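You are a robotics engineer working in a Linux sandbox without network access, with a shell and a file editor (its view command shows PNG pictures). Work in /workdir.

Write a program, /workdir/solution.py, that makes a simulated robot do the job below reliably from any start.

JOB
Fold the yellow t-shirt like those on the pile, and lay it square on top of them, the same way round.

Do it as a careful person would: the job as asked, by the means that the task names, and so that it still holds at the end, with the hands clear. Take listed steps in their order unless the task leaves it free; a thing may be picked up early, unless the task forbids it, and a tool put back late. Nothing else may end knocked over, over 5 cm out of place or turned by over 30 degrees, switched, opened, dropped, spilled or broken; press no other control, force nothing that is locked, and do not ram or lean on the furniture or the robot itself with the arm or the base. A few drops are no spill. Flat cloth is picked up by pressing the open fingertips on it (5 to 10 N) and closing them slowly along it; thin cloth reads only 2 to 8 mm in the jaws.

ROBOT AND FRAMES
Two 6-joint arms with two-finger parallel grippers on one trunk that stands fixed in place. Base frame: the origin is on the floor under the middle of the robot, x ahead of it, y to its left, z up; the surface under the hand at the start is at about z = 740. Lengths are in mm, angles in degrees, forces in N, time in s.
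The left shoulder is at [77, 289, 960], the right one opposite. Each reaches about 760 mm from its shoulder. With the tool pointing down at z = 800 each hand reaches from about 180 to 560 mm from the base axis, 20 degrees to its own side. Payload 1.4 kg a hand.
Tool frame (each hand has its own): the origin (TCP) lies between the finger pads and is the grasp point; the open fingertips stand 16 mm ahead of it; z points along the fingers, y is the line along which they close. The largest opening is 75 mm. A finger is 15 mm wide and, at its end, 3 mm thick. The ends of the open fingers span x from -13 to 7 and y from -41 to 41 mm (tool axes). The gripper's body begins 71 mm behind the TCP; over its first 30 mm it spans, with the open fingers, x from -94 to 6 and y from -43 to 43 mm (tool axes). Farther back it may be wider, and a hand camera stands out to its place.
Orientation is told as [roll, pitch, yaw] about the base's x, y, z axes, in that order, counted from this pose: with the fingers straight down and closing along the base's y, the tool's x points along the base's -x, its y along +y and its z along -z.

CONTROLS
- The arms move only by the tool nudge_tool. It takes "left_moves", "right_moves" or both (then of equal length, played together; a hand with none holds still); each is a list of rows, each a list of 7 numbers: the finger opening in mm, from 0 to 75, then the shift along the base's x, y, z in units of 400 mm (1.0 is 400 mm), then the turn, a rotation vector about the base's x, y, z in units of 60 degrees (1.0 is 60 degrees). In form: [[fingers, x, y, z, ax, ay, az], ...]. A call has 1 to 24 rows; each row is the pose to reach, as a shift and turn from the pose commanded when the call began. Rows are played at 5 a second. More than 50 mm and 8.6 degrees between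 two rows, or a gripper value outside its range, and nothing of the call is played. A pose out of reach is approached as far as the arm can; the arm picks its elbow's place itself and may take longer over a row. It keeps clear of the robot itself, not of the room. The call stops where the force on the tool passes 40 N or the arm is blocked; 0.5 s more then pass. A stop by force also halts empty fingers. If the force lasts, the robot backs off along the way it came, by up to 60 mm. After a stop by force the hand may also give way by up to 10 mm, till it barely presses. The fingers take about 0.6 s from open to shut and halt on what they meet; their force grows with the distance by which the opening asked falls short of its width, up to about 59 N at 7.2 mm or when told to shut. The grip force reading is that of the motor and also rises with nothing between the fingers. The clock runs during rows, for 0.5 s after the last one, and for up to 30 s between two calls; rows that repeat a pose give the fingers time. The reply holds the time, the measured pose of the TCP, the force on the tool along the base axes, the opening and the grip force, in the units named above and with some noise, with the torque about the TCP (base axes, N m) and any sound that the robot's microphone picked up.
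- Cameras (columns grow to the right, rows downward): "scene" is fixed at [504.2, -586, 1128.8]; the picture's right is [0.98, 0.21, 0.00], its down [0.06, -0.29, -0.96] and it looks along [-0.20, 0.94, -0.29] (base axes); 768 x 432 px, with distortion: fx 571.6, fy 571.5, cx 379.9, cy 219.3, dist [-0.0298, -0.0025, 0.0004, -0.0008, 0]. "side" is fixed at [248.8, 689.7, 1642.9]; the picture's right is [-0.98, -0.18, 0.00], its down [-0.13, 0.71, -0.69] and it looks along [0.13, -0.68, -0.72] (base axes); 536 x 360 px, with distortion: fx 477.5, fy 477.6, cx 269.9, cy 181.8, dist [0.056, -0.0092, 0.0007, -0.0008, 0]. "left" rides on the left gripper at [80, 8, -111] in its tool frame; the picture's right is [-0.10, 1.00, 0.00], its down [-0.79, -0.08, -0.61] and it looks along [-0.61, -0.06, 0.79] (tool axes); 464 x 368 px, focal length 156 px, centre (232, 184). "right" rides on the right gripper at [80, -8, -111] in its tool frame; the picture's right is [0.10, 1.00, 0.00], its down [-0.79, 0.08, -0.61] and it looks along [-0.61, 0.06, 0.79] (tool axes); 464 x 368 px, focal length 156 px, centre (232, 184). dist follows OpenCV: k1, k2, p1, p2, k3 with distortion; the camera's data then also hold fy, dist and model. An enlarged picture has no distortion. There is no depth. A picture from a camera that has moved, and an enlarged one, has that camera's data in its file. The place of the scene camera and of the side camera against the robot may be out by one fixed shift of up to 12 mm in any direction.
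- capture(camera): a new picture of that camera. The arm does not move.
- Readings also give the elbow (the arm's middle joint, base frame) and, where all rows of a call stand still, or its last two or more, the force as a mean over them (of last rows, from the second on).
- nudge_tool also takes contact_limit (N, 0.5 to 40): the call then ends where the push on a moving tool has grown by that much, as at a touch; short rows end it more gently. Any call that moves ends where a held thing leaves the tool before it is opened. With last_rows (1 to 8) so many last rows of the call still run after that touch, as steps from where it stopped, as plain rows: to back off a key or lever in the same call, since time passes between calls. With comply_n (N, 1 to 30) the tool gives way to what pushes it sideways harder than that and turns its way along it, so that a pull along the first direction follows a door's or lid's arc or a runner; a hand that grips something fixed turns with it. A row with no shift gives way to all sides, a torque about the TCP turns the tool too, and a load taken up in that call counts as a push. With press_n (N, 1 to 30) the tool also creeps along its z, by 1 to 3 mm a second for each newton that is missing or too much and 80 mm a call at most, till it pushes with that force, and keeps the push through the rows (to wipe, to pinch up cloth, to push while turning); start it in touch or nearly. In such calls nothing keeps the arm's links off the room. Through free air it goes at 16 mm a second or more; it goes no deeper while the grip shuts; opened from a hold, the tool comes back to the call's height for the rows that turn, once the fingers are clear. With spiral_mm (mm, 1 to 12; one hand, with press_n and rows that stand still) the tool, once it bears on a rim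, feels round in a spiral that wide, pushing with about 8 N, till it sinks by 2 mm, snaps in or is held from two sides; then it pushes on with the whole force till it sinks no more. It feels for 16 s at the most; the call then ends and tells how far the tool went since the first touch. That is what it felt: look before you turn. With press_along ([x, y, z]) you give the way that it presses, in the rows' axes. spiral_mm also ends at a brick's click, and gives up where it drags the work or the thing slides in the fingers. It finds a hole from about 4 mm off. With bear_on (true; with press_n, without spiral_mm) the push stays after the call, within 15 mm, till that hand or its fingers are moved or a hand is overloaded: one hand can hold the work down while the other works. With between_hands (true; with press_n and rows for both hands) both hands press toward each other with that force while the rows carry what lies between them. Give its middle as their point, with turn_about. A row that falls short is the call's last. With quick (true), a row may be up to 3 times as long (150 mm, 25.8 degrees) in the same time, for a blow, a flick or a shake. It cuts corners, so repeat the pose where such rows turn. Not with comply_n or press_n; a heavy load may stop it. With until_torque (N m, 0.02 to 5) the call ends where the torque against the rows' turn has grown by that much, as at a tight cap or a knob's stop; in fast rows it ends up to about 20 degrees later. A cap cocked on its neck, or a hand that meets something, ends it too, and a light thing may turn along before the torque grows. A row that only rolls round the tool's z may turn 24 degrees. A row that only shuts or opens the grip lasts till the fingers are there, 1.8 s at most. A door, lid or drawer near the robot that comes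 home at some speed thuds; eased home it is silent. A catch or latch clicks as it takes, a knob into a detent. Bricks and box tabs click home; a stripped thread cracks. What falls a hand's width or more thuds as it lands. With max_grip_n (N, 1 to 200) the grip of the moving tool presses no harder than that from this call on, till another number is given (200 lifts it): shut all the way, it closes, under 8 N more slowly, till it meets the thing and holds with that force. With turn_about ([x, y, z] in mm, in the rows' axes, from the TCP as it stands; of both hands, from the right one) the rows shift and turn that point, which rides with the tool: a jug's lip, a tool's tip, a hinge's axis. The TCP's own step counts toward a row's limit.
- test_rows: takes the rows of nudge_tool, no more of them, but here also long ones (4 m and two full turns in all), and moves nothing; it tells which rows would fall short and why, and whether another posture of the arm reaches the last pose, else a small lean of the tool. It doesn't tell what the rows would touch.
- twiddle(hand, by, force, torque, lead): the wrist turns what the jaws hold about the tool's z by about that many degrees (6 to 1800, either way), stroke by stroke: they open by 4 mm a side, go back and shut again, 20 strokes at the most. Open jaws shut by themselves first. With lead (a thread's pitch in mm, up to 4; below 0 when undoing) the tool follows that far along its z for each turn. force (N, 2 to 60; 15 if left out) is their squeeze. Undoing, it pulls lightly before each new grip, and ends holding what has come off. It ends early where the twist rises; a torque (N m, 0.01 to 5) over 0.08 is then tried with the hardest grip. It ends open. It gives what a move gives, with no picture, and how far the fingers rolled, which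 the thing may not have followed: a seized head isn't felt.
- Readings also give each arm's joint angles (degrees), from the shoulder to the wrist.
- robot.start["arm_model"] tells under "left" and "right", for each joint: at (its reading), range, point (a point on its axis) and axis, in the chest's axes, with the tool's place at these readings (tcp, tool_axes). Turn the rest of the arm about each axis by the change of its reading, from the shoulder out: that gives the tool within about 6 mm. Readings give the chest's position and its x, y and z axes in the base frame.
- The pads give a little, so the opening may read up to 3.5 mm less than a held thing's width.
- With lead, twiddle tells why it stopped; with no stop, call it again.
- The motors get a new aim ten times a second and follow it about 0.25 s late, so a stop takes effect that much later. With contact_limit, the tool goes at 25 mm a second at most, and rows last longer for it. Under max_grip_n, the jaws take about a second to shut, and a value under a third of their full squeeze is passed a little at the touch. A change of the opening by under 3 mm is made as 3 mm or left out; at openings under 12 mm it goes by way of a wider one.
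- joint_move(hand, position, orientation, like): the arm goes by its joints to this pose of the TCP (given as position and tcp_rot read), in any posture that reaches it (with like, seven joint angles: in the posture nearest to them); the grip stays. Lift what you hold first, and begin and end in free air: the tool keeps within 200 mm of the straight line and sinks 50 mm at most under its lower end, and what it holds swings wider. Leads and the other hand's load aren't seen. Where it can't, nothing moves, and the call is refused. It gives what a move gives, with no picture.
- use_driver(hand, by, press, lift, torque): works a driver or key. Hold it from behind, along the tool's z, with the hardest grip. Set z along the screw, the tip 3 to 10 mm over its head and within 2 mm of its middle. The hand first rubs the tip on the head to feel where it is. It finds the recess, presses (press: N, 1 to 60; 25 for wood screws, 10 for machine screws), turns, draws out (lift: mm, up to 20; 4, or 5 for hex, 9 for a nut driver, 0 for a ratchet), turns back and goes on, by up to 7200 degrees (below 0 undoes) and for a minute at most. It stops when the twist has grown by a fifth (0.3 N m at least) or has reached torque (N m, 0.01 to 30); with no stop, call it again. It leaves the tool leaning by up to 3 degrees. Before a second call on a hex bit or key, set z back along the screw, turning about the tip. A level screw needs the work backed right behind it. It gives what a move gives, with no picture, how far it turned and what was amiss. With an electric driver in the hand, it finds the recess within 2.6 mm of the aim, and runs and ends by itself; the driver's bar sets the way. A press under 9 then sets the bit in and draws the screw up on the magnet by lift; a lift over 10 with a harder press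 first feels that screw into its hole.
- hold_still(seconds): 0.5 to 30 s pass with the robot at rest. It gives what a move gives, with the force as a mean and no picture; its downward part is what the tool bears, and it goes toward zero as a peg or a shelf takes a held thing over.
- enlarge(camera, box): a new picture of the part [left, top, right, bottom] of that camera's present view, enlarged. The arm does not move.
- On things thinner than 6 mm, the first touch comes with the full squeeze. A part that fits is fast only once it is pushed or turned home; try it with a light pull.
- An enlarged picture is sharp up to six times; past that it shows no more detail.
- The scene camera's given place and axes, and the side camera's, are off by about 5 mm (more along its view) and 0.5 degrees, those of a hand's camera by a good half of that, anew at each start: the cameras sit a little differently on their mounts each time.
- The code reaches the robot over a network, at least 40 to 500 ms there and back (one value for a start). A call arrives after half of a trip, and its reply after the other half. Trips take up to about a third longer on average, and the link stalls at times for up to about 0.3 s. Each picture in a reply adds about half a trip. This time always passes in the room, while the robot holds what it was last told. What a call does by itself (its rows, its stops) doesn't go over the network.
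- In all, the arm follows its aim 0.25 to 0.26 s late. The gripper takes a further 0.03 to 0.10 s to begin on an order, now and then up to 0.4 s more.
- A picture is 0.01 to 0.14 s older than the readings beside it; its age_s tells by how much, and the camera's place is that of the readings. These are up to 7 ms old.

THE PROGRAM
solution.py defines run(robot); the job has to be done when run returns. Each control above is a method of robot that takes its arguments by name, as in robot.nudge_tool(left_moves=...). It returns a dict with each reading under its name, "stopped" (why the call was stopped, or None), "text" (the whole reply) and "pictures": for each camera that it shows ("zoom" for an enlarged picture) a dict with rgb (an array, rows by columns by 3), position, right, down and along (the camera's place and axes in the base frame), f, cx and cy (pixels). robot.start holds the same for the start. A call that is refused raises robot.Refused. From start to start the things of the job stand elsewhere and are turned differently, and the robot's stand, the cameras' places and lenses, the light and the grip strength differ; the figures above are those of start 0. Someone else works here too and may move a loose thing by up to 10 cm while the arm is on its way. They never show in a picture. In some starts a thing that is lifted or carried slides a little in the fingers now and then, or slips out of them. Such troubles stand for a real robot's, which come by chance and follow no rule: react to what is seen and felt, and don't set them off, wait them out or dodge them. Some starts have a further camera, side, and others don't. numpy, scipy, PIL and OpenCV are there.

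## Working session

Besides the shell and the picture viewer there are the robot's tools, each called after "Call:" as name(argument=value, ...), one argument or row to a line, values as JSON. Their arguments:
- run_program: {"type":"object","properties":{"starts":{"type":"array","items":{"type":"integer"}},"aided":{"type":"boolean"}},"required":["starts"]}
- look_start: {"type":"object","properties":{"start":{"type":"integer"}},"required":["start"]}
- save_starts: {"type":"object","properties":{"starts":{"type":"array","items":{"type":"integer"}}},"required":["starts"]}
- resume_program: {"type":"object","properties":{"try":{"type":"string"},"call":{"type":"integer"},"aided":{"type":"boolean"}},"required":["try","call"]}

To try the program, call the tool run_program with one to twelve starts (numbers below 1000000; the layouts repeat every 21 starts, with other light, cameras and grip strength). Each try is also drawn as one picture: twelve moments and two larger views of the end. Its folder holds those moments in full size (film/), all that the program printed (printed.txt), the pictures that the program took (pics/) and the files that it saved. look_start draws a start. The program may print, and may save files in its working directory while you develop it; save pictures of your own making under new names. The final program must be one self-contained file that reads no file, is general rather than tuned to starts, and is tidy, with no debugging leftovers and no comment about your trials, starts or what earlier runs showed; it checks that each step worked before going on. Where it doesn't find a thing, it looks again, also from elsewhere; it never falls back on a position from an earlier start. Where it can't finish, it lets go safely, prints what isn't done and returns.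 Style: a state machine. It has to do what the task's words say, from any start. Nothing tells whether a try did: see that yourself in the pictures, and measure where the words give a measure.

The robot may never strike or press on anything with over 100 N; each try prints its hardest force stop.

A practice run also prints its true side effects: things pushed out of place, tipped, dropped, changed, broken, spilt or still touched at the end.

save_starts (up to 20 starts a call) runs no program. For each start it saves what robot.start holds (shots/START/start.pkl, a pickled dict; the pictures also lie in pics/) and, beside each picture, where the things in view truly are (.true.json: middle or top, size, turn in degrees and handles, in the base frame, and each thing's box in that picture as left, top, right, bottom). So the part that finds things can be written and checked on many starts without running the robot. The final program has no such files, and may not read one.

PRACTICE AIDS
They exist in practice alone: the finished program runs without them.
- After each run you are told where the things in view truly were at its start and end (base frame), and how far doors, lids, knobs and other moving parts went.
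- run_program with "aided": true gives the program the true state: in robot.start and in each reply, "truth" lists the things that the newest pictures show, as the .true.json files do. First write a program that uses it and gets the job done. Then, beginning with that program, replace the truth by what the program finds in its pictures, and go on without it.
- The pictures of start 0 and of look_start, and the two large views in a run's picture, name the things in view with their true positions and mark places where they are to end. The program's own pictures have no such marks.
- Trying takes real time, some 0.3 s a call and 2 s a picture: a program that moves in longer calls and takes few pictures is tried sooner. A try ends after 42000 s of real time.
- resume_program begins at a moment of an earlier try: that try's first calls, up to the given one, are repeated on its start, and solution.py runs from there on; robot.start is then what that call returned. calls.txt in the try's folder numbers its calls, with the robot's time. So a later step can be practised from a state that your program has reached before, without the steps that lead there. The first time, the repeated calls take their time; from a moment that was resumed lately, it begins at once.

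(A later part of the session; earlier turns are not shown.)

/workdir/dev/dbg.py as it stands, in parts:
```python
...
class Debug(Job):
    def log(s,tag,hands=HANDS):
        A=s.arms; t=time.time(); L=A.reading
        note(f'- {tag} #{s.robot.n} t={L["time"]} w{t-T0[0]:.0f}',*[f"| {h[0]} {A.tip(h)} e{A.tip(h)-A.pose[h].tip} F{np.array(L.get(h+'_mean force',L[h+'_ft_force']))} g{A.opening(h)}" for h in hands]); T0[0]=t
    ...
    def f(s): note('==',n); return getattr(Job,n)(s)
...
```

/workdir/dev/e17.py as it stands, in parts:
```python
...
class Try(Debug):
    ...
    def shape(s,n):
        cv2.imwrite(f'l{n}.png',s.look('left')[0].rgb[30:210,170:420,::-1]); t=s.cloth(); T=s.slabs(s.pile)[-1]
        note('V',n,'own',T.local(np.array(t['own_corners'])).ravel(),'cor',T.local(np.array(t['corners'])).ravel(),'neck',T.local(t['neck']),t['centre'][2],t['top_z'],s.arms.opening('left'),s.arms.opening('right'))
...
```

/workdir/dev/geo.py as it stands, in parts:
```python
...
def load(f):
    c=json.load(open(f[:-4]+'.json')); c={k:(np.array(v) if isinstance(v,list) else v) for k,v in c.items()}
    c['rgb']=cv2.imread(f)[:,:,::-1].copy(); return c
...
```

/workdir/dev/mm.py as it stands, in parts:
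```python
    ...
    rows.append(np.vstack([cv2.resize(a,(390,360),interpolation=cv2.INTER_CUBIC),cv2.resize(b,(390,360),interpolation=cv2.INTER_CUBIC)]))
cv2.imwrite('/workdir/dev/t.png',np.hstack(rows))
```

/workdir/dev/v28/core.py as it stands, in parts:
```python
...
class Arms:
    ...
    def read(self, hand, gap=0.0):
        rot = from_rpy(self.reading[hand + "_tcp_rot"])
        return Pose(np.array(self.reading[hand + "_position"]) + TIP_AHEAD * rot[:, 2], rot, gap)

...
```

```bash
cd /workdir; cat dev/job.py; cat dev/mk.sh; cat dev/e18.py; cat dev/dbg.py
```

```text
# ----------------------------------------------------------------- the job

class Job:
    """Each state does one step, checks it and returns the next state."""

    PARKED = {h: Pose(above([330, SIDE[h] * 330], 240), facing(0), 75.0) for h in HANDS}

    def __init__(self, robot):
        self.robot, self.arms, self.eyes = robot, Arms(robot), Eyes()
        self.shirt = self.halved = self.pile = self.home = None
        self.laid = False
        self.trail, self.attempts, self.undone = [], Counter(), []

    def run(self):
        state = self.survey
        while state:
            try:
                state = state()
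            except (Halted, Unfinished, self.robot.Refused) as trouble:
                state = self.recover(state, trouble)
        for step in self.undone:
            print("Not done:", step)

    def recover(self, state, trouble):
        """Sets down what is held and frees the hands; then tries the step anew, or gives it up and tidies."""
        with suppress(Halted, self.robot.Refused):
            self.set_down()
        with suppress(Halted, self.robot.Refused):
            self.let_go([h for h in HANDS if self.arms.pose[h].tip[2] < TABLE + 120], 30)
        self.attempts["recover"] += 1
        if not isinstance(trouble, Unfinished) and self.attempts["recover"] <= 6:
            return {self.halve: self.survey, self.fold_onto_pile: self.inspect if self.laid else self.grip_halved}.get(state, state)
        self.undone.append(f"{state.__name__.replace('_', ' ')} ({trouble})")
        if state == self.park:
            return None
        return self.return_pile if self.home and state != self.return_pile else self.park

    def attempt(self, step, most):
        self.attempts[step] += 1
        if self.attempts[step] > most:
            raise Unfinished(f"could not {step}")
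        return self.attempts[step]

    # ---- seeing

    def view(self, hand, reply):
        return View(hand, reply["pictures"][hand], self.arms.read(hand))

    def look(self, *hands):
        return [self.view(hand, self.robot.capture(camera=hand)) for hand in hands]

    def locate(self, pattern, views, guess=None, covered=None):
        """The pattern's pose in these pictures, or None."""
        frame, score = self.eyes.search(views, pattern, guess, covered)
        if score < 0.25:
            return None
        frame, agreement = self.eyes.fit(views, pattern, frame)
        self.arms.offsets = dict(zip(HANDS, self.eyes.errors[:, :6]))
        return frame if agreement > pattern.enough else None

    def has_moved(self, pattern, views, frame, covered):
        seen = self.locate(pattern, views, frame, covered)
        return seen is not None and not seen.near(frame, 20, 8)

    def find(self, pattern, hand, guess, covered=None):
        """Looks down on the thing, and from other places if it is not where it was expected; gives pose and picture."""
        for shift, swing in (([0, 0], 0), ([0, 0], 30), ([-60, -90], 0), ([-60, 90], 0)):
            self.travel({h: overlooking(h, guess.origin + shift, swing) if h == hand else self.PARKED[h] for h in HANDS})
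            views = self.look(hand)
            frame = self.locate(pattern, views, guess, covered)
            if frame:
                return frame, views
        raise Unfinished(f"could not find the {pattern.name}")

    def find_pile(self):
        self.pile, views = self.find(STACK if self.laid else PILE, "right", self.pile, self.under_halved)
        return views

    def find_halved(self):
        self.halved, views = self.find(HALVED, "left", self.halved, self.under_pile)
        return views

    def under_halved(self, places):
        return HALVED.covers(self.halved, places) & (not self.laid)

    def under_pile(self, places):
        return STACK.covers(self.pile, places)

    # ---- moving

    def travel(self, goals, height=130.0):
        """Takes the hands to their goals through free air, one after the other if they would meet."""
        goals = {h: goal for h, goal in goals.items() if not self.arms.pose[h].same_as(goal)}
        for routes in best_way(self.arms.pose, goals, height) if goals else []:
            self.arms.move(routes, step=45, turn=7.5, hold=1)

    def near_down(self, goals):
        """Lowers the fingertips to just above the goals; returns the shifts that make up for their misses."""
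        self.arms.move({h: replace(p, tip=p.tip + 16 * UP) for h, p in goals.items()}, step=22, hold=1)
        return {h: (self.arms.pose[h].tip - self.arms.tip(h)) * 0.8 for h in goals}

    def press(self, goals, push):
        """Sets the fingertips on the goals and leans on them."""
        miss = self.near_down(goals)
        self.arms.move({h: [replace(p, tip=p.tip + miss[h] + height * UP, push=push * part)
                            for height, part in ((8, 0), (0, 0), (0, 0.5), (0, 1))] for h, p in goals.items()}, hold=1)

    def pinch(self, goals, least):
        """Gathers the cloth between the fingers; a hand that gets too little tries again, and if in vain both let go."""
        for push, wider in ((7, 0), (9, 10), (10, 18)):
            self.press({h: replace(p, gap=p.gap + wider) for h, p in goals.items()}, push)
            self.arms.move({h: self.arms.change(h, gap=0) for h in goals})
            self.arms.move({h: self.arms.change(h, push=0) for h in goals}, hold=1)
            goals = {h: p for h, p in goals.items() if self.arms.opening(h) < least[h]}
            if not goals:
                return True
            self.let_go(goals, 30)
        self.let_go(HANDS, 30)
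        return False

    def let_go(self, hands, gap):
        self.trail = []
        self.arms.move({h: self.arms.change(h, gap=max(gap, self.arms.pose[h].gap)) for h in hands})
        back = {h: self.arms.change(h, 5 * UP - 25 * self.arms.pose[h].rot[:, 2], push=0) for h in hands}
        self.arms.move({h: [back[h], raised(h, back[h], 35)] for h in hands}, step=25)

    def spread(self):
        """Half the distance between the hands that keeps the held cloth taut."""
        return np.linalg.norm(self.arms.tip("left") - self.arms.tip("right")) / 2 + 4

    def carry(self, stations, step):
        """Takes the held cloth through the stations, going on after one stop, and checks that both hands have it."""
        self.trail = (self.trail or [dict(self.arms.pose)]) + stations
        try:
            self.arms.move(by_hand(stations), step=step)
        except Halted:
            self.arms.move(by_hand(stations[min(self.nearest(stations) + 1, len(stations) - 1):]), step=step * 0.7)
        if min(map(self.arms.opening, HANDS)) < 1.2:
            raise Halted("the shirt slipped out of a hand")

    def nearest(self, stations):
        return int(np.argmin([np.linalg.norm(station["left"].tip - self.arms.tip("left")) for station in stations]))

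    def set_down(self):
        """Takes held cloth back the way it came."""
        if self.trail:
            self.arms.move(by_hand(self.trail[self.nearest(self.trail)::-1]), step=22)
            self.let_go(HANDS, 26)

    # ---- states

    def survey(self):
        count = self.attempt("find the open shirt and the pile", 4)
        views = [self.view(h, self.robot.start) for h in HANDS] if count == 1 else []
        ahead, left = [(380, 40), (340, -100), (400, 120), (380, 0)][count - 1]
        self.travel({h: reaching(h, above([ahead, left + SIDE[h] * 120], 290), facing(0, 12), 75.0) for h in HANDS})
        views += self.look(*HANDS)
        self.shirt = self.locate(FLAT, views)
        if self.shirt is None:
            return self.survey
        pile, score = self.eyes.search(views, PILE, None, lambda places: FLAT.covers(self.shirt, places))
        self.pile = pile if score > 0.45 else self.pile
        return self.grip_shirt if self.pile else self.survey

    def grip_shirt(self):
        self.attempt("pick up the shirt", 5)
        expected = self.shirt
        self.travel({h: raised(h, p, 55) for h, p in middle_grips(expected).items()})
        self.shirt = self.locate(FLAT, self.look(*HANDS), expected)
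        if self.shirt is None:
            return self.survey
        if not self.shirt.near(expected, 20, 5):
            return self.grip_shirt
        return self.halve if self.pinch(middle_grips(self.shirt), {"left": 2.0, "right": 2.0}) else self.grip_shirt

    def halve(self):
        for stations, step in zip(halving(self.shirt, self.spread()), (25, 22, 18)):
            self.carry(stations, step)
        self.let_go(HANDS, 26)
        self.halved = HALVING_PLACE.shifted(HALF_LENGTH - 8)
        return self.check_halved

    def check_halved(self):
        self.find_halved()
        return self.draw_pile

    def draw_pile(self):
        self.find_pile()
        if self.pile.near(FOLDING_PLACE, 22, 9):
            return self.grip_halved
        self.attempt("bring the pile within reach of both hands", 6)
        paths, goal = sliding(self.pile)
        self.travel({h: raised(h, path[0], 60) for h, path in paths.items()})
        if self.has_moved(PILE, self.look("right"), self.pile, self.under_halved):
            return self.draw_pile
        self.home = self.home or self.pile
        self.press({h: path[0] for h, path in paths.items()}, 6)
        self.pile = self.pile.toward(goal, 0.5)
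        self.arms.move({h: [replace(p, push=6) for p in path[1:]] for h, path in paths.items()}, step=18, turn=4, hold=1)
        self.pile = goal
        self.arms.move({h: [path[-1], raised(h, path[-1], 50)] for h, path in paths.items()}, step=25)
        return self.draw_pile

    def grip_halved(self):
        self.attempt("pick up the halved shirt", 5)
        overview = self.find_halved()
        self.travel({h: raised(h, p, 50) for h, p in side_grips(self.halved).items()})
        views = self.look(*HANDS)
        if self.has_moved(PILE, views, self.pile, self.under_halved):
            return self.draw_pile
        seen = self.locate(HALVED, overview + views, self.halved, self.under_pile)
        if seen is None or not seen.near(self.halved, 25, 8):
            return self.grip_halved
        self.halved = seen
        return self.fold_onto_pile if self.pinch(side_grips(seen), {"left": 3.0, "right": 3.7}) else self.grip_halved

    def fold_onto_pile(self):
        """Lays the shirt twice: the first time shakes its layers into line."""
        line, spread = self.halved.shifted(GRIP_MIDDLE, SIDE_GRIP), self.spread()
        self.carry(hoisting(line, spread), 28)
        self.carry(bringing(line, self.pile, spread), 25)
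        for stations, step in ((LAY_DOWN, 22), (FOLD_OVER, 20), (LIFT_OFF, 25), (LAY_DOWN, 22), (FOLD_OVER, 16)):
            self.carry(over_pile(self.pile, spread, stations), step)
        self.laid = True
        self.let_go(HANDS, 24)
        return self.inspect

    def inspect(self):
        pile = self.pile
        views = self.find_pile()
        shirt, agreement = self.eyes.fit(views, PRINT, self.pile)
        if agreement < PRINT.enough or not shirt.near(pile, 30, 12) or self.eyes.overhang(views[0], pile) > 25:
            raise Unfinished("the shirt does not lie neat and square on the pile")
        return self.return_pile if self.home else self.park

    def return_pile(self):
        self.find_pile()
        pushes = min(self.attempts["push the pile back"], 4)
        if self.pile.near(self.home, 22 + 4 * pushes, 14 + 2 * pushes):
            return self.park
        found = push_home(self.pile, self.home, 2.2, spare=20) or push_home(self.pile, self.home, 2.6)
        if not found and self.pile.near(self.home, 38, 22):
            return self.park
        self.attempt("push the pile back", 9)
        found = found or push_round(self.pile, self.home)
        if not found:
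            raise Unfinished("found no way to push the pile back")
        push, path = found
        self.travel({"right": raised("right", path[0], 85)})
        miss = self.near_down({"right": path[0]})["right"]
        path = [replace(p, tip=p.tip + miss * (k < 2)) for k, p in enumerate(path)]
        self.pile = push.frame(0.5)
        self.arms.move({"right": path[:-1]}, step=20, turn=6, hold=1)
        self.pile = push.frame(1)
        self.arms.move({"right": [path[-1], raised("right", path[-1], 85)]}, step=30)
        return self.return_pile

    def park(self):
        self.travel(self.PARKED)


def run(robot):
    Job(robot).run()
#!/bin/sh
cat "$@" > /workdir/solution.py; python3 -m py_compile /workdir/solution.py; date
class Try(Debug):
    def grip_halved(s):
        keep(s,"halved"); return Debug.grip_halved(s)
    def carry(s,stations,step):
        Debug.carry(s,stations,step)
        if len(stations)==3 and not s.attempts['hang'] and s.halved: s.attempts['hang']=1; s.stage('a')
    def stage(s,name):
        s.robot.capture(camera='scene'); t=s.cloth(); T=s.slabs(s.pile)[-1:] or [s.pile]; T=T[0]
        P=lambda p:np.r_[T.local(np.array(p)),p[2]-782]; oc=t['own_corners']
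        note('ST',name,'L',P(s.arms.tip('left')),'R',P(s.arms.tip('right')),'hemL',P(oc[0]),'slvL',P(oc[3]),'neck',P(t['neck']),'c',P(t['centre']),'hemR',P(oc[1]),'slvR',P(oc[2]))
    def measure(s,tag,name,v,pile,seen):
        t=s.cloth(); T=s.slabs(pile)[-1]; R,a=s.eyes.fit(v,PRINT,seen); s.plan_view(v[0],pile,name)
        note(tag,'pile err',rel(pile,T),'stack',rel(seen,T),'print',rel(R,T),'%.2f'%a,'over %.0f'%s.eyes.overhang(v[0],pile),'own',T.local(np.array(t['own_corners'])).ravel(),'cor',T.local(np.array(t['corners'])).ravel(),'neck',T.local(t['neck']),'c',T.local(t['centre']),t['centre'][2],'top',t['top_z'])
    def find_pile(s):
        before=s.pile; v=Debug.find_pile(s); s.last=v
        if s.laid and not s.attempts['seen']: s.attempts['seen']=1; s.measure('ON','fold',v,before,s.pile); l=s.__dict__.pop('last'); keep(s,'laid'); s.last=l
        if not s.laid: del s.last
        return v
    def park(s):
        if s.laid:
            s.measure('OFF','end',s.last,s.pile,s.pile); note('END',*[rel(T,s.home) for T in s.slabs(s.pile)])
        return Debug.park(s)
def run(robot):
    note(layout(robot)); J=Try(Spy(robot)); J.go(); J.log('end')
import time,pickle,traceback
np.set_printoptions(precision=0,suppress=True,linewidth=170)
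T0=[time.time()]
def note(*a):
    with open('log.txt','a') as f: print(*a,file=f)
PILES=np.array([(457,-405),(476,-457),(332,-359),(376,-317),(360,-301),(550,-377),(316,-347),(428,-309),(451,-327),(427,-303),(432,-445),(538,-248),(451,-305),(383,-449),(449,-394),(482,-487),(342,-310),(463,-368),(407,-446),(473,-472),(442,-390)])
def layout(robot):
    ts=sorted([t for t in robot.start.get('truth',[]) if t['name'].startswith('folded')],key=lambda t:t['centre'][2])
    return int(np.argmin(np.linalg.norm(PILES-ts[0]['centre'][:2],axis=1))) if ts else 0
def fs(F): return 'None' if F is None else '(%.0f %.0f %.0f)'%(*F.origin,F.heading)
def rel(F,T): return '(%.0f %.0f %.0f)'%(*T.local(F.origin),wrap(F.heading-T.heading))
class Spy:
    def __init__(s,robot): s.r=robot; s.start=robot.start; s.Refused=robot.Refused; s.truth=robot.start.get('truth',[]); s.n=0; s.pics=0
    def __getattr__(s,k):
        def call(**kw):
            r=getattr(s.r,k)(**kw); s.n+=1
            if k=='capture' and 'truth' in r: s.truth=r['truth']
            if k=='nudge_tool' and (r['stopped'] or 'out of reach' in r['text']): note('STOP',s.n,[l[:400] for l in r['text'].split('\n') if not l.startswith(('left_','right_','chest','time','truth'))],*[(h,r[h+'_position'],r[h+'_ft_force'],r[h+'_joint angles']) for h in HANDS if h+'_moves' in kw],len(list(kw.values())[0]))
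            return r
        return call
class Debug(Job):
    def log(s,tag,hands=HANDS):
        A=s.arms; t=time.time(); L=A.reading
        note(f'- {tag} #{s.robot.n} t={L["time"]} w{t-T0[0]:.0f}',*[f"| {h[0]} {A.tip(h)} e{A.tip(h)-A.pose[h].tip} F{np.array(L.get(h+'_mean force',L[h+'_ft_force']))} g{A.opening(h)}" for h in hands]); T0[0]=t
    def slabs(s,F):
        ts=sorted([t for t in s.robot.truth if t['name'].startswith('folded')],key=lambda t:t['centre'][2])
        return [Frame(np.array(t['centre'][:2]),F.heading+wrap(2*((t['yaw']+180)%180-90-F.heading))/2) for t in ts]
    def cloth(s):
        ts=[t for t in s.robot.truth if t['name']=='yellow t-shirt']; return ts[-1] if ts else None
    def locate(s,pattern,views,guess=None,covered=None):
        fit,search=s.eyes.fit,s.eyes.search; got=[]
        s.eyes.fit=lambda *a:(got.append(fit(*a)),got[-1])[1]; s.eyes.search=lambda *a:(got.append(search(*a)),got[-1])[1]
        F=Job.locate(s,pattern,views,guess,covered); s.eyes.fit,s.eyes.search=fit,search
        out=[f'see {pattern.name} #{s.robot.n}',fs(F),' '.join('%.2f'%g[1] for g in got)]
        if F and guess: out+=['moved',rel(F,guess)]
        t=s.cloth()
        if F and pattern in (PILE,STACK): out+=['true',*[rel(T,F) for T in s.slabs(F)]]
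        if F and t and pattern in (FLAT,HALVED): out+=['corners',F.local(np.array(t['own_corners'])).ravel(),'neck',F.local(t['neck']),'top',t['top_z']]
        if pattern is FLAT: out+=[np.array2string(s.eyes.errors[:,3:6].ravel(),precision=1)]
        note(*out); return F
    def press(s,goals,push): Job.press(s,goals,push); s.log('pressed',goals)
    def let_go(s,hands,gap): s.log('opening',hands); Job.let_go(s,hands,gap)
    def pinch(s,goals,least): r=Job.pinch(s,goals,least); s.log('pinched',goals); return r
    def recover(s,state,trouble):
        note('TROUBLE',state.__name__,repr(trouble)[:160],[f'{f.name}:{f.lineno}' for f in traceback.extract_tb(trouble.__traceback__)]); return Job.recover(s,state,trouble)
    def go(s):
        try: s.run()
        except Exception as e: note('FAILED',repr(e),[f'{f.name}:{f.lineno}' for f in traceback.extract_tb(e.__traceback__)])
    def plan_view(s,view,F,name,z=60):
        cells=grid(np.arange(175,-175,-1.),np.arange(175,-175,-1.)); pos,turn=s.eyes.camera(view)
        loc=(np.dstack([F.at(cells[...,0],cells[...,1]),np.full(cells.shape[:2],TABLE+z)])-pos)@turn
        o=cv2.remap(view.rgb,(view.centre+view.focal*loc[...,:2]/loc[...,2:]).astype(np.float32),None,cv2.INTER_CUBIC)[:,:,::-1]
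        o=np.clip(o*1.2,0,255).astype(np.uint8).copy()
        for T in s.slabs(F)[-1:] or [F]: cv2.polylines(o,[(175-F.local(T.at(*PILE_CORNERS.T)))[:,::-1].round().astype(np.int32)],True,(255,120,0),1)
        cv2.imwrite(name+'.png',o)
    def view(s,hand,reply):
        v=Job.view(s,hand,reply); v.rgb=np.asarray(reply['pictures'][hand]['rgb'],np.uint8); return v
def _named(n):
    def f(s): note('==',n); return getattr(Job,n)(s)
    f.__name__=n; return f
for _n in ('survey','grip_shirt','halve','check_halved','draw_pile','grip_halved','fold_onto_pile','inspect','return_pile','park'): setattr(Debug,_n,_named(_n))
def _logged(f):
    def g(*a,**k):
        t=time.time(); r=f(*a,**k); p=r and r[0]
        if p and a[2:3]!=(1.8,): note('push',f.__name__,f'{p.direction:.0f}/{p.chord:.0f}/{p.turn:.0f}','%.1fs'%(time.time()-t))
        return r
    return g
push_home,push_round=_logged(push_home),_logged(push_round)
def keep(s,name):
    d={k:v for k,v in s.__dict__.items() if k not in ('robot','arms','eyes')}
    pickle.dump((s.robot.n,{k:(('F',v.origin,v.heading) if isinstance(v,Frame) else v) for k,v in d.items() if k!='trail'},s.eyes.errors,s.eyes.certainty,[{h:tuple(p.__dict__.values()) for h,p in q.items()} for q in (s.arms.pose,s.arms.sent)],s.arms.lead,s.robot.truth),open(name+'.pkl','wb')); note('KEEP',name,s.robot.n)
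def restore(s,f):
    s.robot.n,d,s.eyes.errors,s.eyes.certainty,ps,s.arms.lead,s.robot.truth=pickle.load(open(f,'rb'))
    s.__dict__.update({k:(Frame(*v[1:]) if isinstance(v,tuple) and v[0]=='F' else v) for k,v in d.items()})
    s.arms.pose,s.arms.sent=[{h:Pose(*p) for h,p in q.items()} for q in ps]; s.arms.offsets=dict(zip(HANDS,s.eyes.errors[:,:6]))
```

```bash
cd /workdir; ls runs/033_start4200; python3 - <<'E'
import pickle,glob
import numpy as np
d=pickle.load(open('runs/033_start4200/laid.pkl','rb'))
for t in d[-1]: print(t)
E
cat dev/sm.py; cat runs/033_start4200/printed.txt | head -20; cat runs/033_start4200/log.txt | cut -c1-220
```

```text
calls.txt
end.png
film
film.png
fold.png
halved.pkl
laid.pkl
log.txt
pics
printed.txt
solution.py
{'name': 'yellow t-shirt', 'centre': [432.0, -191.0, 797.0], 'corners': [[396.0, -314.0, 800.0], [546.0, -254.0, 786.0], [449.0, -74.0, 813.0], [317.0, -153.0, 803.0]], 'top_z': 827.0, 'own_corners': [[437.0, -273.0, 783.0], [449.0, -270.0, 788.0], [490.0, -201.0, 796.0], [394.0, -221.0, 783.0]], 'lies_open': 0.25, 'neck': [480.0, -288.0, 786.0]}
{'name': 'folded yellow t-shirt', 'centre': [437.0, -195.0, 771.0], 'size': [189.0, 229.0, 21.0], 'yaw': -151.0, 'tilt': 0, 'foot_top_z': [761.0, 782.0]}
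{'name': 'folded yellow t-shirt', 'centre': [435.0, -192.0, 750.0], 'size': [189.0, 229.0, 21.0], 'yaw': -152.0, 'tilt': 0, 'foot_top_z': [738.0, 762.0]}
import re,glob,sys,numpy as np
np.set_printoptions(precision=0,suppress=True,linewidth=200)
def nums(s): return np.array([float(x) for x in re.findall(r'-?\d+\.?\d*',s)])
f=lambda a:' '.join('%4d'%x for x in np.round(a))
rows=[]
print('    gapL/R  |  hang: L, Rz, hem, slv                        | print        ag over | corners FR FL RL RR                    | neck    slvRz top')
for run in sys.argv[1:]:
  for d in sorted(glob.glob(f'/workdir/runs/{run}_start*'),key=lambda s:int(s.split('start')[-1])):
    L=open(d+'/log.txt').read().split('\n')
    for l in L:
        if l.startswith(('TROUBLE','FAILED','STOP')): print('   ',l[:170])
    try:
        n=nums([l for l in L if l.startswith('ST a')][-1]).reshape(-1,3)
        pin=[l for l in L if l.startswith('- pinched')]; g=[nums(p)[-1] for p in pin[-1].split('|')[1:]] if pin else [0,0]
        o=nums([l for l in L if l.startswith('ON')][-1])
    except IndexError: continue
    r=np.r_[n[0],n[1][2],n[2],n[3][:2],o[6:9],o[9]*100,o[10],o[19:27],o[27:29],o[-1]]; rows.append(r)
    print(d.split('start')[-1].rjust(3),'%.1f %.1f'%tuple(g),'|',f(r[:9]),'|',f(r[9:14]),'|',f(r[14:22]),'|',f(r[22:]))
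for n,r in (('mean',np.mean(rows,0)),('sd',np.std(rows,0))): print(n.ljust(11),'|',f(r[:9]),'|',f(r[9:14]),'|',f(r[14:22]),'|',f(r[22:]))
0
== survey
see shirt #3 (453 70 3) 0.80 1.00 corners [-215.  166. -214. -166.  132. -252.  130.  253.] neck [220.   1.] top 748.0 [-0.1 -1.8  3.2 -1.7  3.3 -0. ]
== grip_shirt
see shirt #6 (457 68 3) 0.38 1.00 moved (5 -2 -0) corners [-221.  167. -218. -165.  129. -249.  124.  256.] neck [215.   5.] top 748.0 [-0.1 -1.6  2.5 -2.3  3.9 -0.2]
- pressed #8 t=15.2 w54 | l [449. 213. 741.] e[-6. -0. -4.] F[-2. -1.  9.] g40.0 | r [462. -76. 742.] e[-5.  1. -3.] F[ 0.  1. 11.] g40.0
- pinched #10 t=21.9 w142 | l [453. 211. 741.] e[-2. -2. -3.] F[-4.  1.  3.] g3.6 | r [464. -75. 743.] e[-3.  2. -2.] F[-6. -1.  4.] g3.6
== halve
- opening #13 t=34.8 w268 | l [544. 331. 754.] e[-0. -3.  2.] F[-11.  -3.   1.] g3.5 | r [315. 151. 753.] e[ 2. -2.  1.] F[ 2. -0.  4.] g3.5
== check_halved
see halved shirt #17 (492 173 -51) 0.76 0.99 moved (-7 8 1) corners [  96.  148.   62. -133.   -7. -180.  -12.  185.] neck [105.   5.] top 773.0
== draw_pile
see pile #19 (459 -410 25) 0.84 1.00 moved (1 -5 -3) true (0 5 -2) (3 4 -0)
see pile #21 (459 -407 26) 0.78 0.99 moved (1 2 0) true (-1 3 -3) (2 2 -1)
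- pressed #23 t=53.0 w71 | r [ 454. -408.  776.] e[ -7.   3. -10.] F[0. 1. 7.] g75.0
== draw_pile
see pile #27 (452 -203 -23) 0.87 0.99 moved (16 -5 15) true (-1 5 -2) (4 -2 0)
see pile #29 (454 -206 -24) 0.78 0.97 moved (2 -2 -1) true (-4 7 -1) (1 0 1)
- pressed #31 t=71.0 w38 | l [ 420. -128.  772.] e[ -7.   5. -13.] F[-3.  3.  7.] g0.0 | r [ 479. -273.  774.] e[ -6.  -0. -11.] F[0. 0. 6.] g0.0
== draw_pile
see pile #35 (435 -200 -59) 0.90 0.99 moved (7 -11 11) true (-5 1 -0) (-1 -0 1)
see pile #37 (432 -202 -61) 0.81 0.89 moved (1 -4 -2) true (-6 4 2) (-2 3 3)
- pressed #39 t=87.2 w34 | l [ 425. -117.  772.] e[ -7.   7. -14.] F[-0. -1.  8.] g0.0 | r [ 438. -275.  776.] e[ -8.   0. -11.] F[-0.  1.  6.] g0.0
== draw_pile
see pile #43 (436 -196 -62) 0.90 1.00 moved (5 -9 8) true (-4 1 -0) (-1 1 1)
KEEP halved 43
== grip_halved
see halved shirt #45 (490 174 -51) 0.79 0.97 moved (-2 -1 -1) corners [  97.  151.   66. -131.   -2. -179.  -12.  186.] neck [107.   7.] top 773.0
see pile #48 None 0.26 0.00
see halved shirt #48 (493 173 -49) 0.78 0.99 moved (3 2 2) corners [  99.  145.   58. -135.  -12. -181.   -8.  185.] neck [105.   2.] top 773.0
- pressed #50 t=108.5 w76 | l [370. 185. 747.] e[-1.  0. -2.] F[-1.  1. 13.] g55.9 | r [454.  81. 746.] e[-3. -2.  1.] F[-5. -3. 10.] g55.3
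- pinched #52 t=115.7 w168 | l [376. 185. 748.] e[ 4.  1. -0.] F[-2.  1.  5.] g7.3 | r [455.  83. 747.] e[-1. -0.  2.] F[-11.  -7.   4.] g3.7
== fold_onto_pile
ST a L [-140.    1.  338.] R [ -6.  10. 343.] hemL [ 37. -36. 102.] slvL [-26.  44.  29.] neck [ 44.   3. 279.] c [-54.  12. 236.] hemR [ 21.   3. 296.] slvR [-19. -18. 215.]
- opening #60 t=145.6 w673 | l [ 325. -152.  797.] e[5. 4. 3.] F[ 2. -0.  3.] g4.3 | r [ 393. -270.  796.] e[4. 5. 2.] F[ 6.  1. -1.] g3.4
== inspect
see pile #64 (438 -201 -64) 0.77 0.70 moved (5 -1 -2) true (-10 2 2) (-6 2 3)
ON pile err (1 -1 -1) stack (6 -2 -3) print (8 5 0) 0.84 over 6 own [ 68. -38.  71. -26.  31.  43.   2. -50.] cor [  84.  -94.  104.   67. -100.   69.  -95.  -85.] neck [102.  -7.] c [-6. -2.] 797.0 top 827.0
KEEP laid 64
== return_pile
see pile #66 (439 -204 -64) 0.81 0.73 moved (3 -1 -0) true (-13 2 2) (-9 3 3)
push push_home 315/140/48 0.2s
== return_pile
see pile #72 (453 -334 -7) 0.78 0.72 moved (-1 9 9) true (4 3 1) (3 4 2)
push push_home 270/70/24 0.0s
== return_pile
see pile #78 (458 -406 14) 0.79 0.77 moved (-2 -1 -3) true (4 15 -1) (1 9 1)
OFF pile err (-2 -9 -1) stack (-2 -9 -1) print (12 -7 -5) 1.00 over 2 own [ 68. -39.  71. -27.  32.  42.   2. -50.] cor [ -97.  -84.   79. -101.  112.   59.  -98.   70.] neck [103.  -9.] c [-5. -3.] 797.0 top 827.0
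END (8 18 -12) (4 12 -10)
== park
- end #79 t=197.8 w398 | l [326. 331. 980.] e[-4.  1.  0.] F[ 3. -0. -0.] g75.0 | r [ 329. -330.  977.] e[-1. -0. -3.] F[ 6. -1.  3.] g75.0
```

View /workdir/runs/033_start4213/film.png

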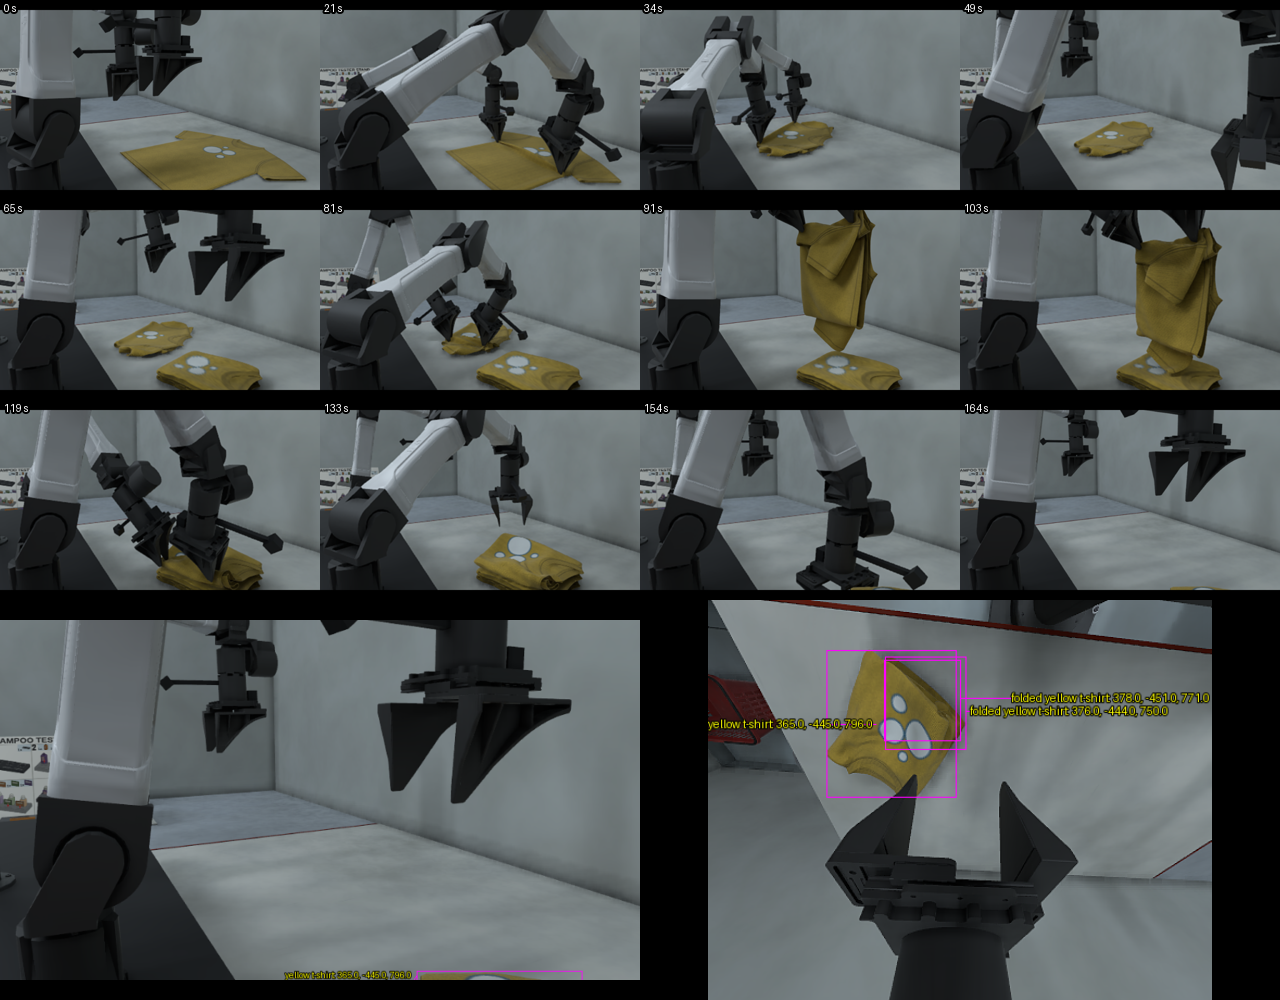

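```bash
cd /workdir; ls runs/033_start4213/film runs/033_start4213/pics | head -60; ls runs | wc -l; ls dev
```

```text
runs/033_start4213/film:
00_0s.png
01_21s.png
02_34s.png
03_49s.png
04_65s.png
05_81s.png
06_91s.png
07_103s.png
08_119s.png
09_133s.png
10_154s.png
11_164s.png

runs/033_start4213/pics:
000_left.json
000_left.png
000_right.json
000_right.png
000_scene.json
000_scene.png
000_side.json
000_side.png
002_left.json
002_left.png
003_right.json
003_right.png
006_left.json
006_left.png
007_right.json
007_right.png
022_left.json
022_left.png
024_right.json
024_right.png
027_right.json
027_right.png
034_right.json
034_right.png
037_left.json
037_left.png
040_left.json
040_left.png
041_right.json
041_right.png
050_scene.json
050_scene.png
064_right.json
064_right.png
066_right.json
066_right.png
074_right.json
074_right.png
081_right.json
081_right.png
226
a7.py
a7b.py
a7c.py
cal.py
cal2.py
cal3.py
cal4.py
cal5.py
cc.py
core.py
cr.py
dbg.py
dp.py
e1.py
e10.py
e11.py
e12.py
e13.py
e14.py
e15.py
e16.py
e17.py
e18.py
e19.py
e2.py
e3.py
e4.py
e5.py
e6.py
e7.py
e8.py
e9.py
ed.py
ex.py
fake.py
fin.py
fk.py
fs.py
geo.py
hs.py
hv.py
insp.py
jc.py
jc2.py
jc3.py
jc4.py
jc5.py
jc6.py
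jc7.py
job.py
kin.py
lg.sh
lib0.py
m_right.png
m_scene.png
m_side.png
mid.py
mk.sh
mm.py
mo.py
mont.py
ol.py
pl.py
plan.py
pm.py
pp.py
pt.py
pv.py
r1.py
r2.py
r3.py
rv.py
rw.py
s1.py
s2.py
s3.py
s4.py
see.py
see0.py
sm.py
sub.py
summ.py
t.png
t2.png
tl.py
v14
v16
v19
v22
v25
v28
vt.py
vt1.py
vt2.py
vt3.py
vt4.py
vt5.py
vt6.py
vt7.py
vt8.py
vt9.py
vv.py
```

```bash
cd /workdir; cat > dev/sv.py <<'E'
import sys,glob,re,cv2,numpy as np
run=sys.argv[1]; out=[]
for d in sorted(glob.glob(f'runs/{run}_start*'),key=lambda s:int(s.split('start')[-1])):
    L=open(d+'/log.txt').read()
    t=float(re.findall(r'- opening #\d+ t=([\d.]+)',L)[-1])
    fs=[f for f in sorted(glob.glob(d+'/film/*.png')) if int(re.findall(r'_(\d+)s',f.split('/')[-1])[0])>t+3]
    if not fs: continue
    im=cv2.imread(fs[0]); b,g,r=[im[...,i].astype(int) for i in range(3)]
    m=((np.minimum(r,1.2*g)-b)>0.42*im.max(-1)+6)&(g>0.62*r); m[:im.shape[0]//3]=0
    ys,xs=np.nonzero(m)
    if not len(xs): continue
    cx,cy=int(np.median(xs)),int(np.median(ys)); p=cv2.copyMakeBorder(im,200,200,200,200,cv2.BORDER_CONSTANT)
    c=cv2.resize(p[cy+200-75:cy+200+75,cx+200-130:cx+200+130],None,fx=2,fy=2,interpolation=cv2.INTER_CUBIC)
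    c=np.clip(c*1.4,0,255).astype(np.uint8)
    cv2.putText(c,d.split('start')[-1],(4,14),0,0.5,(0,0,255)); out.append(c)
while len(out)%4: out.append(out[0]*0)
cv2.imwrite('dev/t.png',np.vstack([np.hstack(out[i:i+4]) for i in range(0,len(out),4)]))
E
python3 dev/sv.py 033
```

```text
(no output)
```

View /workdir/dev/t.png

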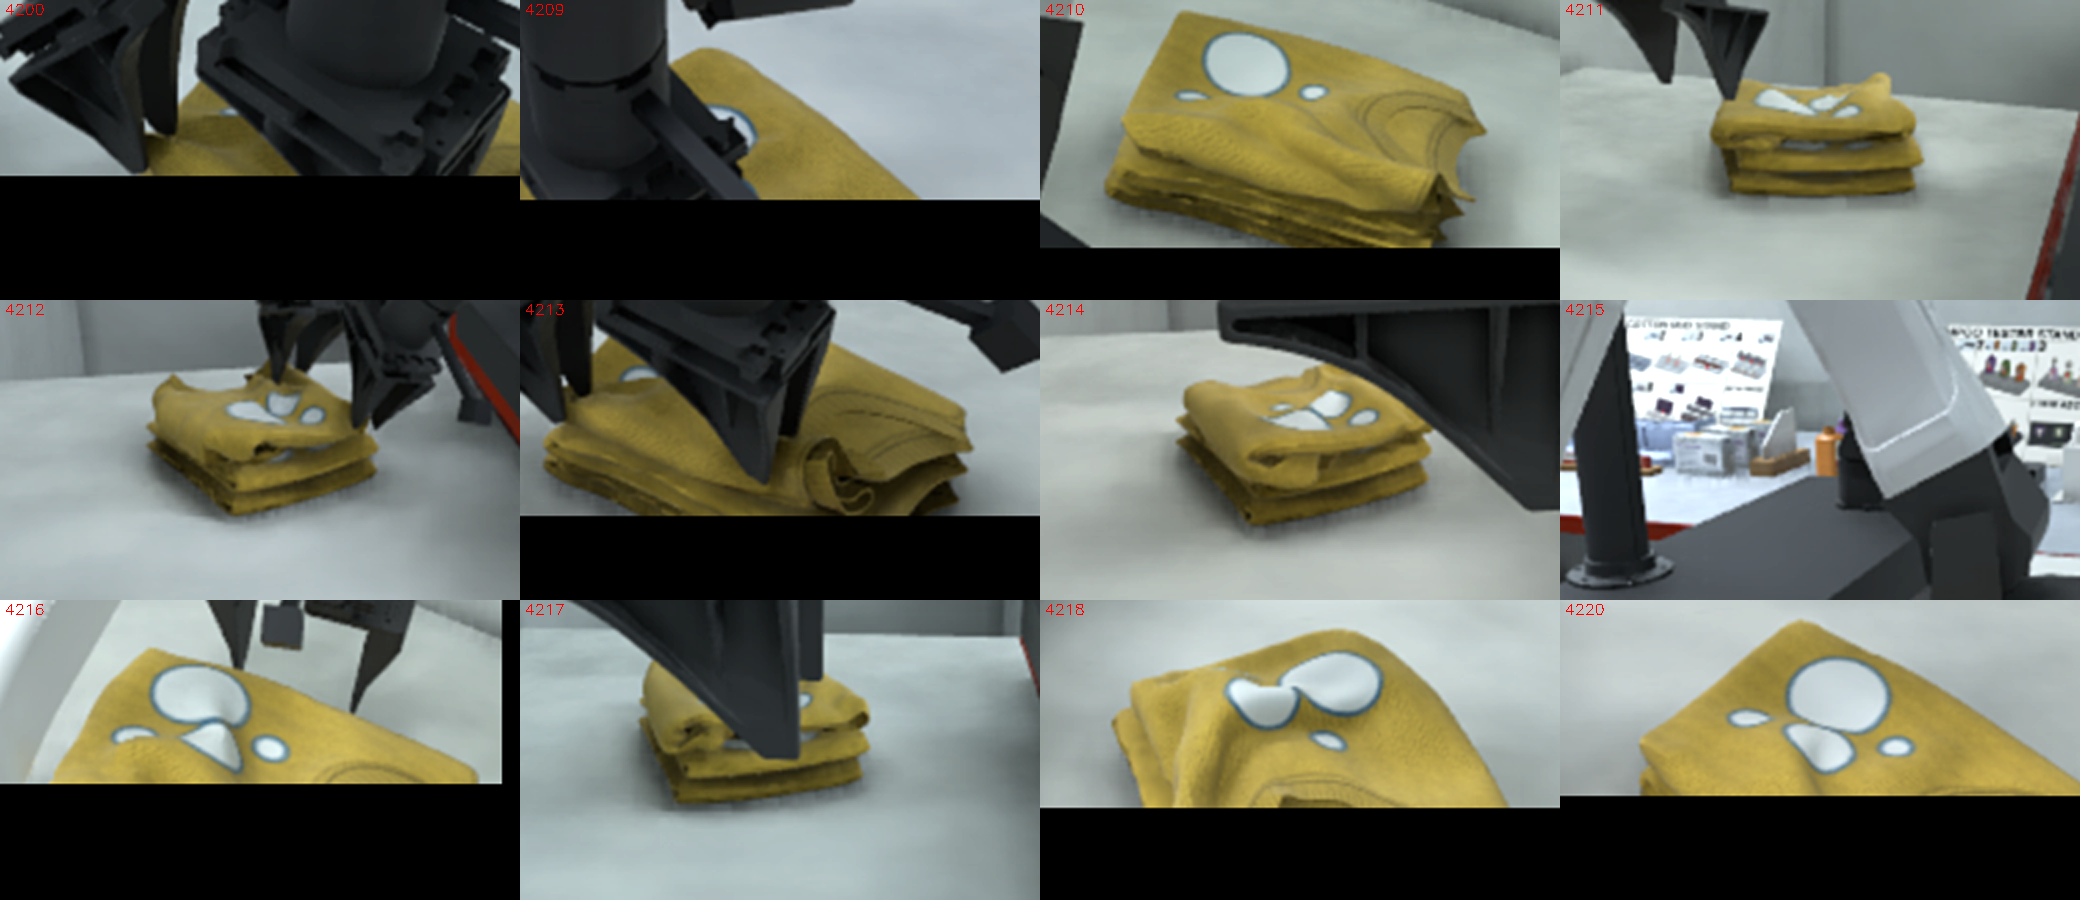

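```bash
cd /workdir; cat dev/e19.py; echo ----; cat dev/e17.py; echo ---; cat dev/fk.py; echo ---; cat dev/fake.py; ls -d runs/* | sed 's/_start.*//' | uniq -c | tail -15; grep KEEP runs/033_start42{13,18,12,10}/log.txt
```

```text
HOMES=[(457,-405,23),(476,-457,19),(332,-359,22),(376,-317,16),(360,-301,31),(550,-377,-20),(316,-347,15),(428,-309,-30),(451,-327,-1),(427,-303,1),(432,-445,8),(538,-248,9),(451,-305,-28),(383,-449,-30),(449,-394,6),(482,-487,19),(342,-310,-32),(463,-368,-27),(407,-446,5),(473,-472,11),(442,-390,-7)]
class Try(Debug):
    def locate(s,*a): return Job.locate(s,*a)
    def tour(s,goals):
        for g in goals:
            s.home=Frame(np.array(g[:2],float),g[2]); s.attempts.clear(); note('GOAL',g)
            while True:
                s.find_pile(); T=s.slabs(s.pile); note('   est',fs(s.pile),'lower',rel(T[0],s.pile),'upper-lower',rel(T[1],T[0]))
                n=s.attempts['p']=s.attempts['p']+1
                if s.pile.near(s.home,18+4*n,12+2*n) or n>4: break
                f=push_home(s.pile,s.home) or push_round(s.pile,s.home)
                if not f: break
                push,path=f; s.travel({"right": raised("right", path[0], 85)})
                miss=s.near_down({"right": path[0]})["right"]
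                path=[replace(p,tip=p.tip+miss*(k<2)) for k,p in enumerate(path)]; out=[]
                for part in (path[:2],path[2:3],path[3:6],path[6:-1]):
                    s.arms.move({"right":part},step=20,turn=6); out+=[s.arms.tip('right')-s.arms.pose['right'].tip,'F%.0f'%s.arms.reading['right_ft_force'][2]]
                note(f'push {push.direction:.0f}/{push.chord:.0f}/{push.turn:.0f} miss',miss,*out); s.pile=push.frame(1)
                s.arms.move({"right": [path[-1], raised("right", path[-1], 85)]}, step=30)
first_push=_first_push
def run(robot):
    J=Try(Spy(robot)); restore(J,'/workdir/runs/029_start2108/laid.pkl'); F=(432,-200,-62)
    J.tour([HOMES[8],HOMES[19],HOMES[2],HOMES[7],HOMES[11]])
----
def stations(s,spread,S,tilt=(0,0,0,0),yaw=0,ap=None):
    out=[]
    for (ahead,left,height,lean),t in zip(S,tilt):
        line=s.pile.shifted(GRIP_MIDDLE+ahead,left); line=Frame(line.origin,line.heading+yaw)
        sp=np.sqrt(spread**2-(t/2)**2); P=face_to_face(line,sp,PILE_TOP+height,lean)
        ang=np.degrees(np.arcsin(t/2/spread))
        P={h:reaching(h,p.tip+SIDE[h]*t/2*UP,leaned(p.rot,-axes(line.heading)[0],ang) if h=='right' else p.rot,0.0) for h,p in P.items()}
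        if ap: P['right']=reaching('right',P['right'].tip,leaned(P['right'].rot,-axes(line.heading)[0],ap),0.0)
        out.append(P)
    return out
def lead(S,a): return [(x,)+tuple(r[1:]) for r,x in zip(S,a)]
LOW=(11,71,135,18),(8,5,75,15),(4,-48,35,15),(2,-81,12,15)
HIGH=(11,65,165,18),(8,0,135,15),(4,-55,75,15),(2,-81,12,15)
VAR=[dict(),dict(),dict(t1=(30,30,30,25),t2=(20,10,0,0)),dict(t1=(-30,-30,-30,-25),t2=(-20,-10,0,0)),dict(ap=-15),dict(yaw=4),dict(down=lead(LAY_DOWN,(8,8,8,5)),over=lead(FOLD_OVER,(4,3,2,2))),dict(over=HIGH),dict(over=LOW),dict()]
class Try(Debug):
    def grip_halved(s):
        keep(s,"halved"); return Debug.grip_halved(s)
    def shape(s,n):
        cv2.imwrite(f'l{n}.png',s.look('left')[0].rgb[30:210,170:420,::-1]); t=s.cloth(); T=s.slabs(s.pile)[-1]
        note('V',n,'own',T.local(np.array(t['own_corners'])).ravel(),'cor',T.local(np.array(t['corners'])).ravel(),'neck',T.local(t['neck']),t['centre'][2],t['top_z'],s.arms.opening('left'),s.arms.opening('right'))
    def fold_onto_pile(s):
        keep(s,'pinched'); spread=s.spread()
        s.carry(hoisting(s.grip_line,spread),28); s.carry(bringing(s.grip_line,s.pile,spread),25)
        for i,V in enumerate(VAR):
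            k=dict(yaw=V.get('yaw',0),ap=V.get('ap'))
            if i: s.carry(over_pile(s.pile,spread,LIFT_OFF),25)
            s.carry(stations(s,spread,V.get('down',LAY_DOWN),V.get('t1',(0,0,0,0)),**k),22); s.carry(stations(s,spread,V.get('over',FOLD_OVER),V.get('t2',(0,0,0,0)),**k),16); s.shape(i)
        s.laid=True; s.let_go(HANDS,24)
        return s.inspect
    def inspect(s):
        pile=s.pile; v=s.find_pile(); s.pile=pile; s.plan_view(v[0],pile,'fold'); s.shape2()
    def shape2(s):
        for h,xy,yaw in (('right',s.pile.origin+[-90,-175],55),('left',s.pile.origin+[-70,190],-62)):
            s.travel({k:(reaching(h,above(xy,30),facing(yaw,22),75.0) if k==h else s.PARKED[k]) for k in HANDS})
            cv2.imwrite(f'low{h}.png',s.look(h)[0].rgb[70:250,107:357,::-1])
def run(robot):
    note(layout(robot)); J=Try(Spy(robot)); J.go(); J.log('end')
---
# dry run of a debug experiment: fk.py exp.py layouts
import sys; args=sys.argv[1:]; __name__='x'
exec(open('/workdir/dev/fake.py').read()); import os; os.chdir('/tmp')
exec(open('/workdir/dev/dbg.py').read()); note=lambda *a:print(*a) if a[0] in('TROUBLE','FAILED') else None
exec(open('/workdir/dev/'+args[0]).read())
class V: rgb=np.zeros((368,464,3),np.uint8)
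class T2(Try):
    look=lambda s,*h:[V]; view=Blind.view; locate=Blind.locate; plan_view=shape=stage=measure=lambda *a:None; log=lambda *a:None
_keep=keep; keep=lambda *a:None
for i in args[1:]:
    f=Fake(int(i)); f.truth=[]; f.n=0; J=T2(f); J.eyes.search=lambda *a:(pile_truth(f.i),1); J.eyes.fit=lambda v,p,F:(F,1); J.eyes.overhang=lambda *a:0; J.go(); print(i,round(f.st['time']),f.worst.round())
---
"""dry run of the job: kinematic fake robot with perfect vision"""
import sys,pickle,json,glob,os,numpy as np
for f in ('core','see','plan','job'): exec(open(f'/workdir/dev/{f}.py').read())
src=open('/workdir/dev/cal.py').read(); exec(src[src.index('def things'):src.index('CAM=')])
H=HANDS; SEEN=set(); Rot=Rotation
class Fake:
    class Refused(Exception): pass
    def __init__(s,i):
        s.start=pickle.load(open(f'/workdir/shots/{i}/start.pkl','rb')); s.i=i; s.st=dict(s.start); s.worst=np.full(4,999.)
        s.p={h:np.array(s.st[h+'_position']) for h in H}; s.R={h:from_rpy(s.st[h+'_tcp_rot']) for h in H}
    def nudge_tool(s,left_moves=None,right_moves=None,**kw):
        M={h:m for h,m in (('left',left_moves),('right',right_moves)) if m}
        p0=dict(s.p); R0=dict(s.R); worst=np.full(4,999.)
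        for k in range(len(next(iter(M.values())))):
            for h,m in M.items():
                r=m[k]; p=p0[h]+400*np.array(r[1:4]); R=Rot.from_rotvec(60*np.array(r[4:]),degrees=True).as_matrix()@R0[h]
                assert np.linalg.norm(p-s.p[h])<=50 and np.degrees(Rot.from_matrix(R@s.R[h].T).magnitude())<=8.6 and 0<=r[0]<=75
                s.p[h]=p; s.R[h]=R; s.st[h+'_finger_gap']=max(r[0],4)
            T={h:s.p[h]+16*s.R[h][:,2] for h in H}; B={h:body_balls(h,T[h],s.R[h]) for h in H}
            worst=np.minimum(worst,[joint_room(h,T[h],s.R[h]) for h in H]+[min(crossbar_gap(B[h]) for h in B),arms_gap(B['left'],B['right'])])
            s.st['time']+=.2
        s.st['time']+=.75; s.worst=np.minimum(s.worst,worst)
        if min(worst[:2])<-5 or worst[2]<19 or worst[3]<22:
            import traceback; k=' '.join(f.name+':'+str(f.lineno) for f in traceback.extract_stack()[2:-3][:3])
            if k not in SEEN: SEEN.add(k); print('\n!!!',s.i,worst.round(),*[s.p[h].round() for h in H],k)
        for h in s.p:
            s.st[h+'_position']=list(s.p[h]); s.st[h+'_tcp_rot']=list(np.round(Rot.from_matrix(s.R[h]@np.diag([-1,1,-1.])).as_euler('xyz',degrees=True),1))
        return dict(s.st,stopped=None,text='')
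class Blind(Job):
    def look(s,*h): return [None]
    def view(s,*a): return None
    def locate(s,pattern,views,guess=None,covered=None): return flat_truth(s.robot.i).shifted(FOLD_AT) if pattern is FLAT else guess
if __name__=='__main__':
    for i in sys.argv[1:]:
        f=Fake(int(i)); J=Blind(f); J.eyes.search=lambda *a:(pile_truth(f.i),1); J.eyes.fit=lambda v,p,F:(F,1); J.eyes.overhang=lambda *a:0; st=J.survey
        try:
            while st: st=st()
        except Exception as e:
            import traceback; print('\nFAILED',i,repr(e),[f'{f.name}:{f.lineno}' for f in traceback.extract_tb(e.__traceback__)])
        print(i,round(f.st['time']),f.worst.round(),J.attempts['push the pile back'],end='; ')
     10 runs/019
     10 runs/020
     10 runs/021
     10 runs/022
      8 runs/023
     10 runs/024
      4 runs/025
      4 runs/026
     10 runs/027
      5 runs/028
     12 runs/029
      1 runs/030
      1 runs/031
      1 runs/032
     12 runs/033
runs/033_start4213/log.txt:KEEP halved 27
runs/033_start4213/log.txt:KEEP laid 48
runs/033_start4218/log.txt:KEEP halved 36
runs/033_start4218/log.txt:KEEP laid 57
runs/033_start4212/log.txt:KEEP halved 35
runs/033_start4212/log.txt:KEEP laid 56
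runs/033_start4210/log.txt:KEEP halved 36
runs/033_start4210/log.txt:KEEP laid 57
```

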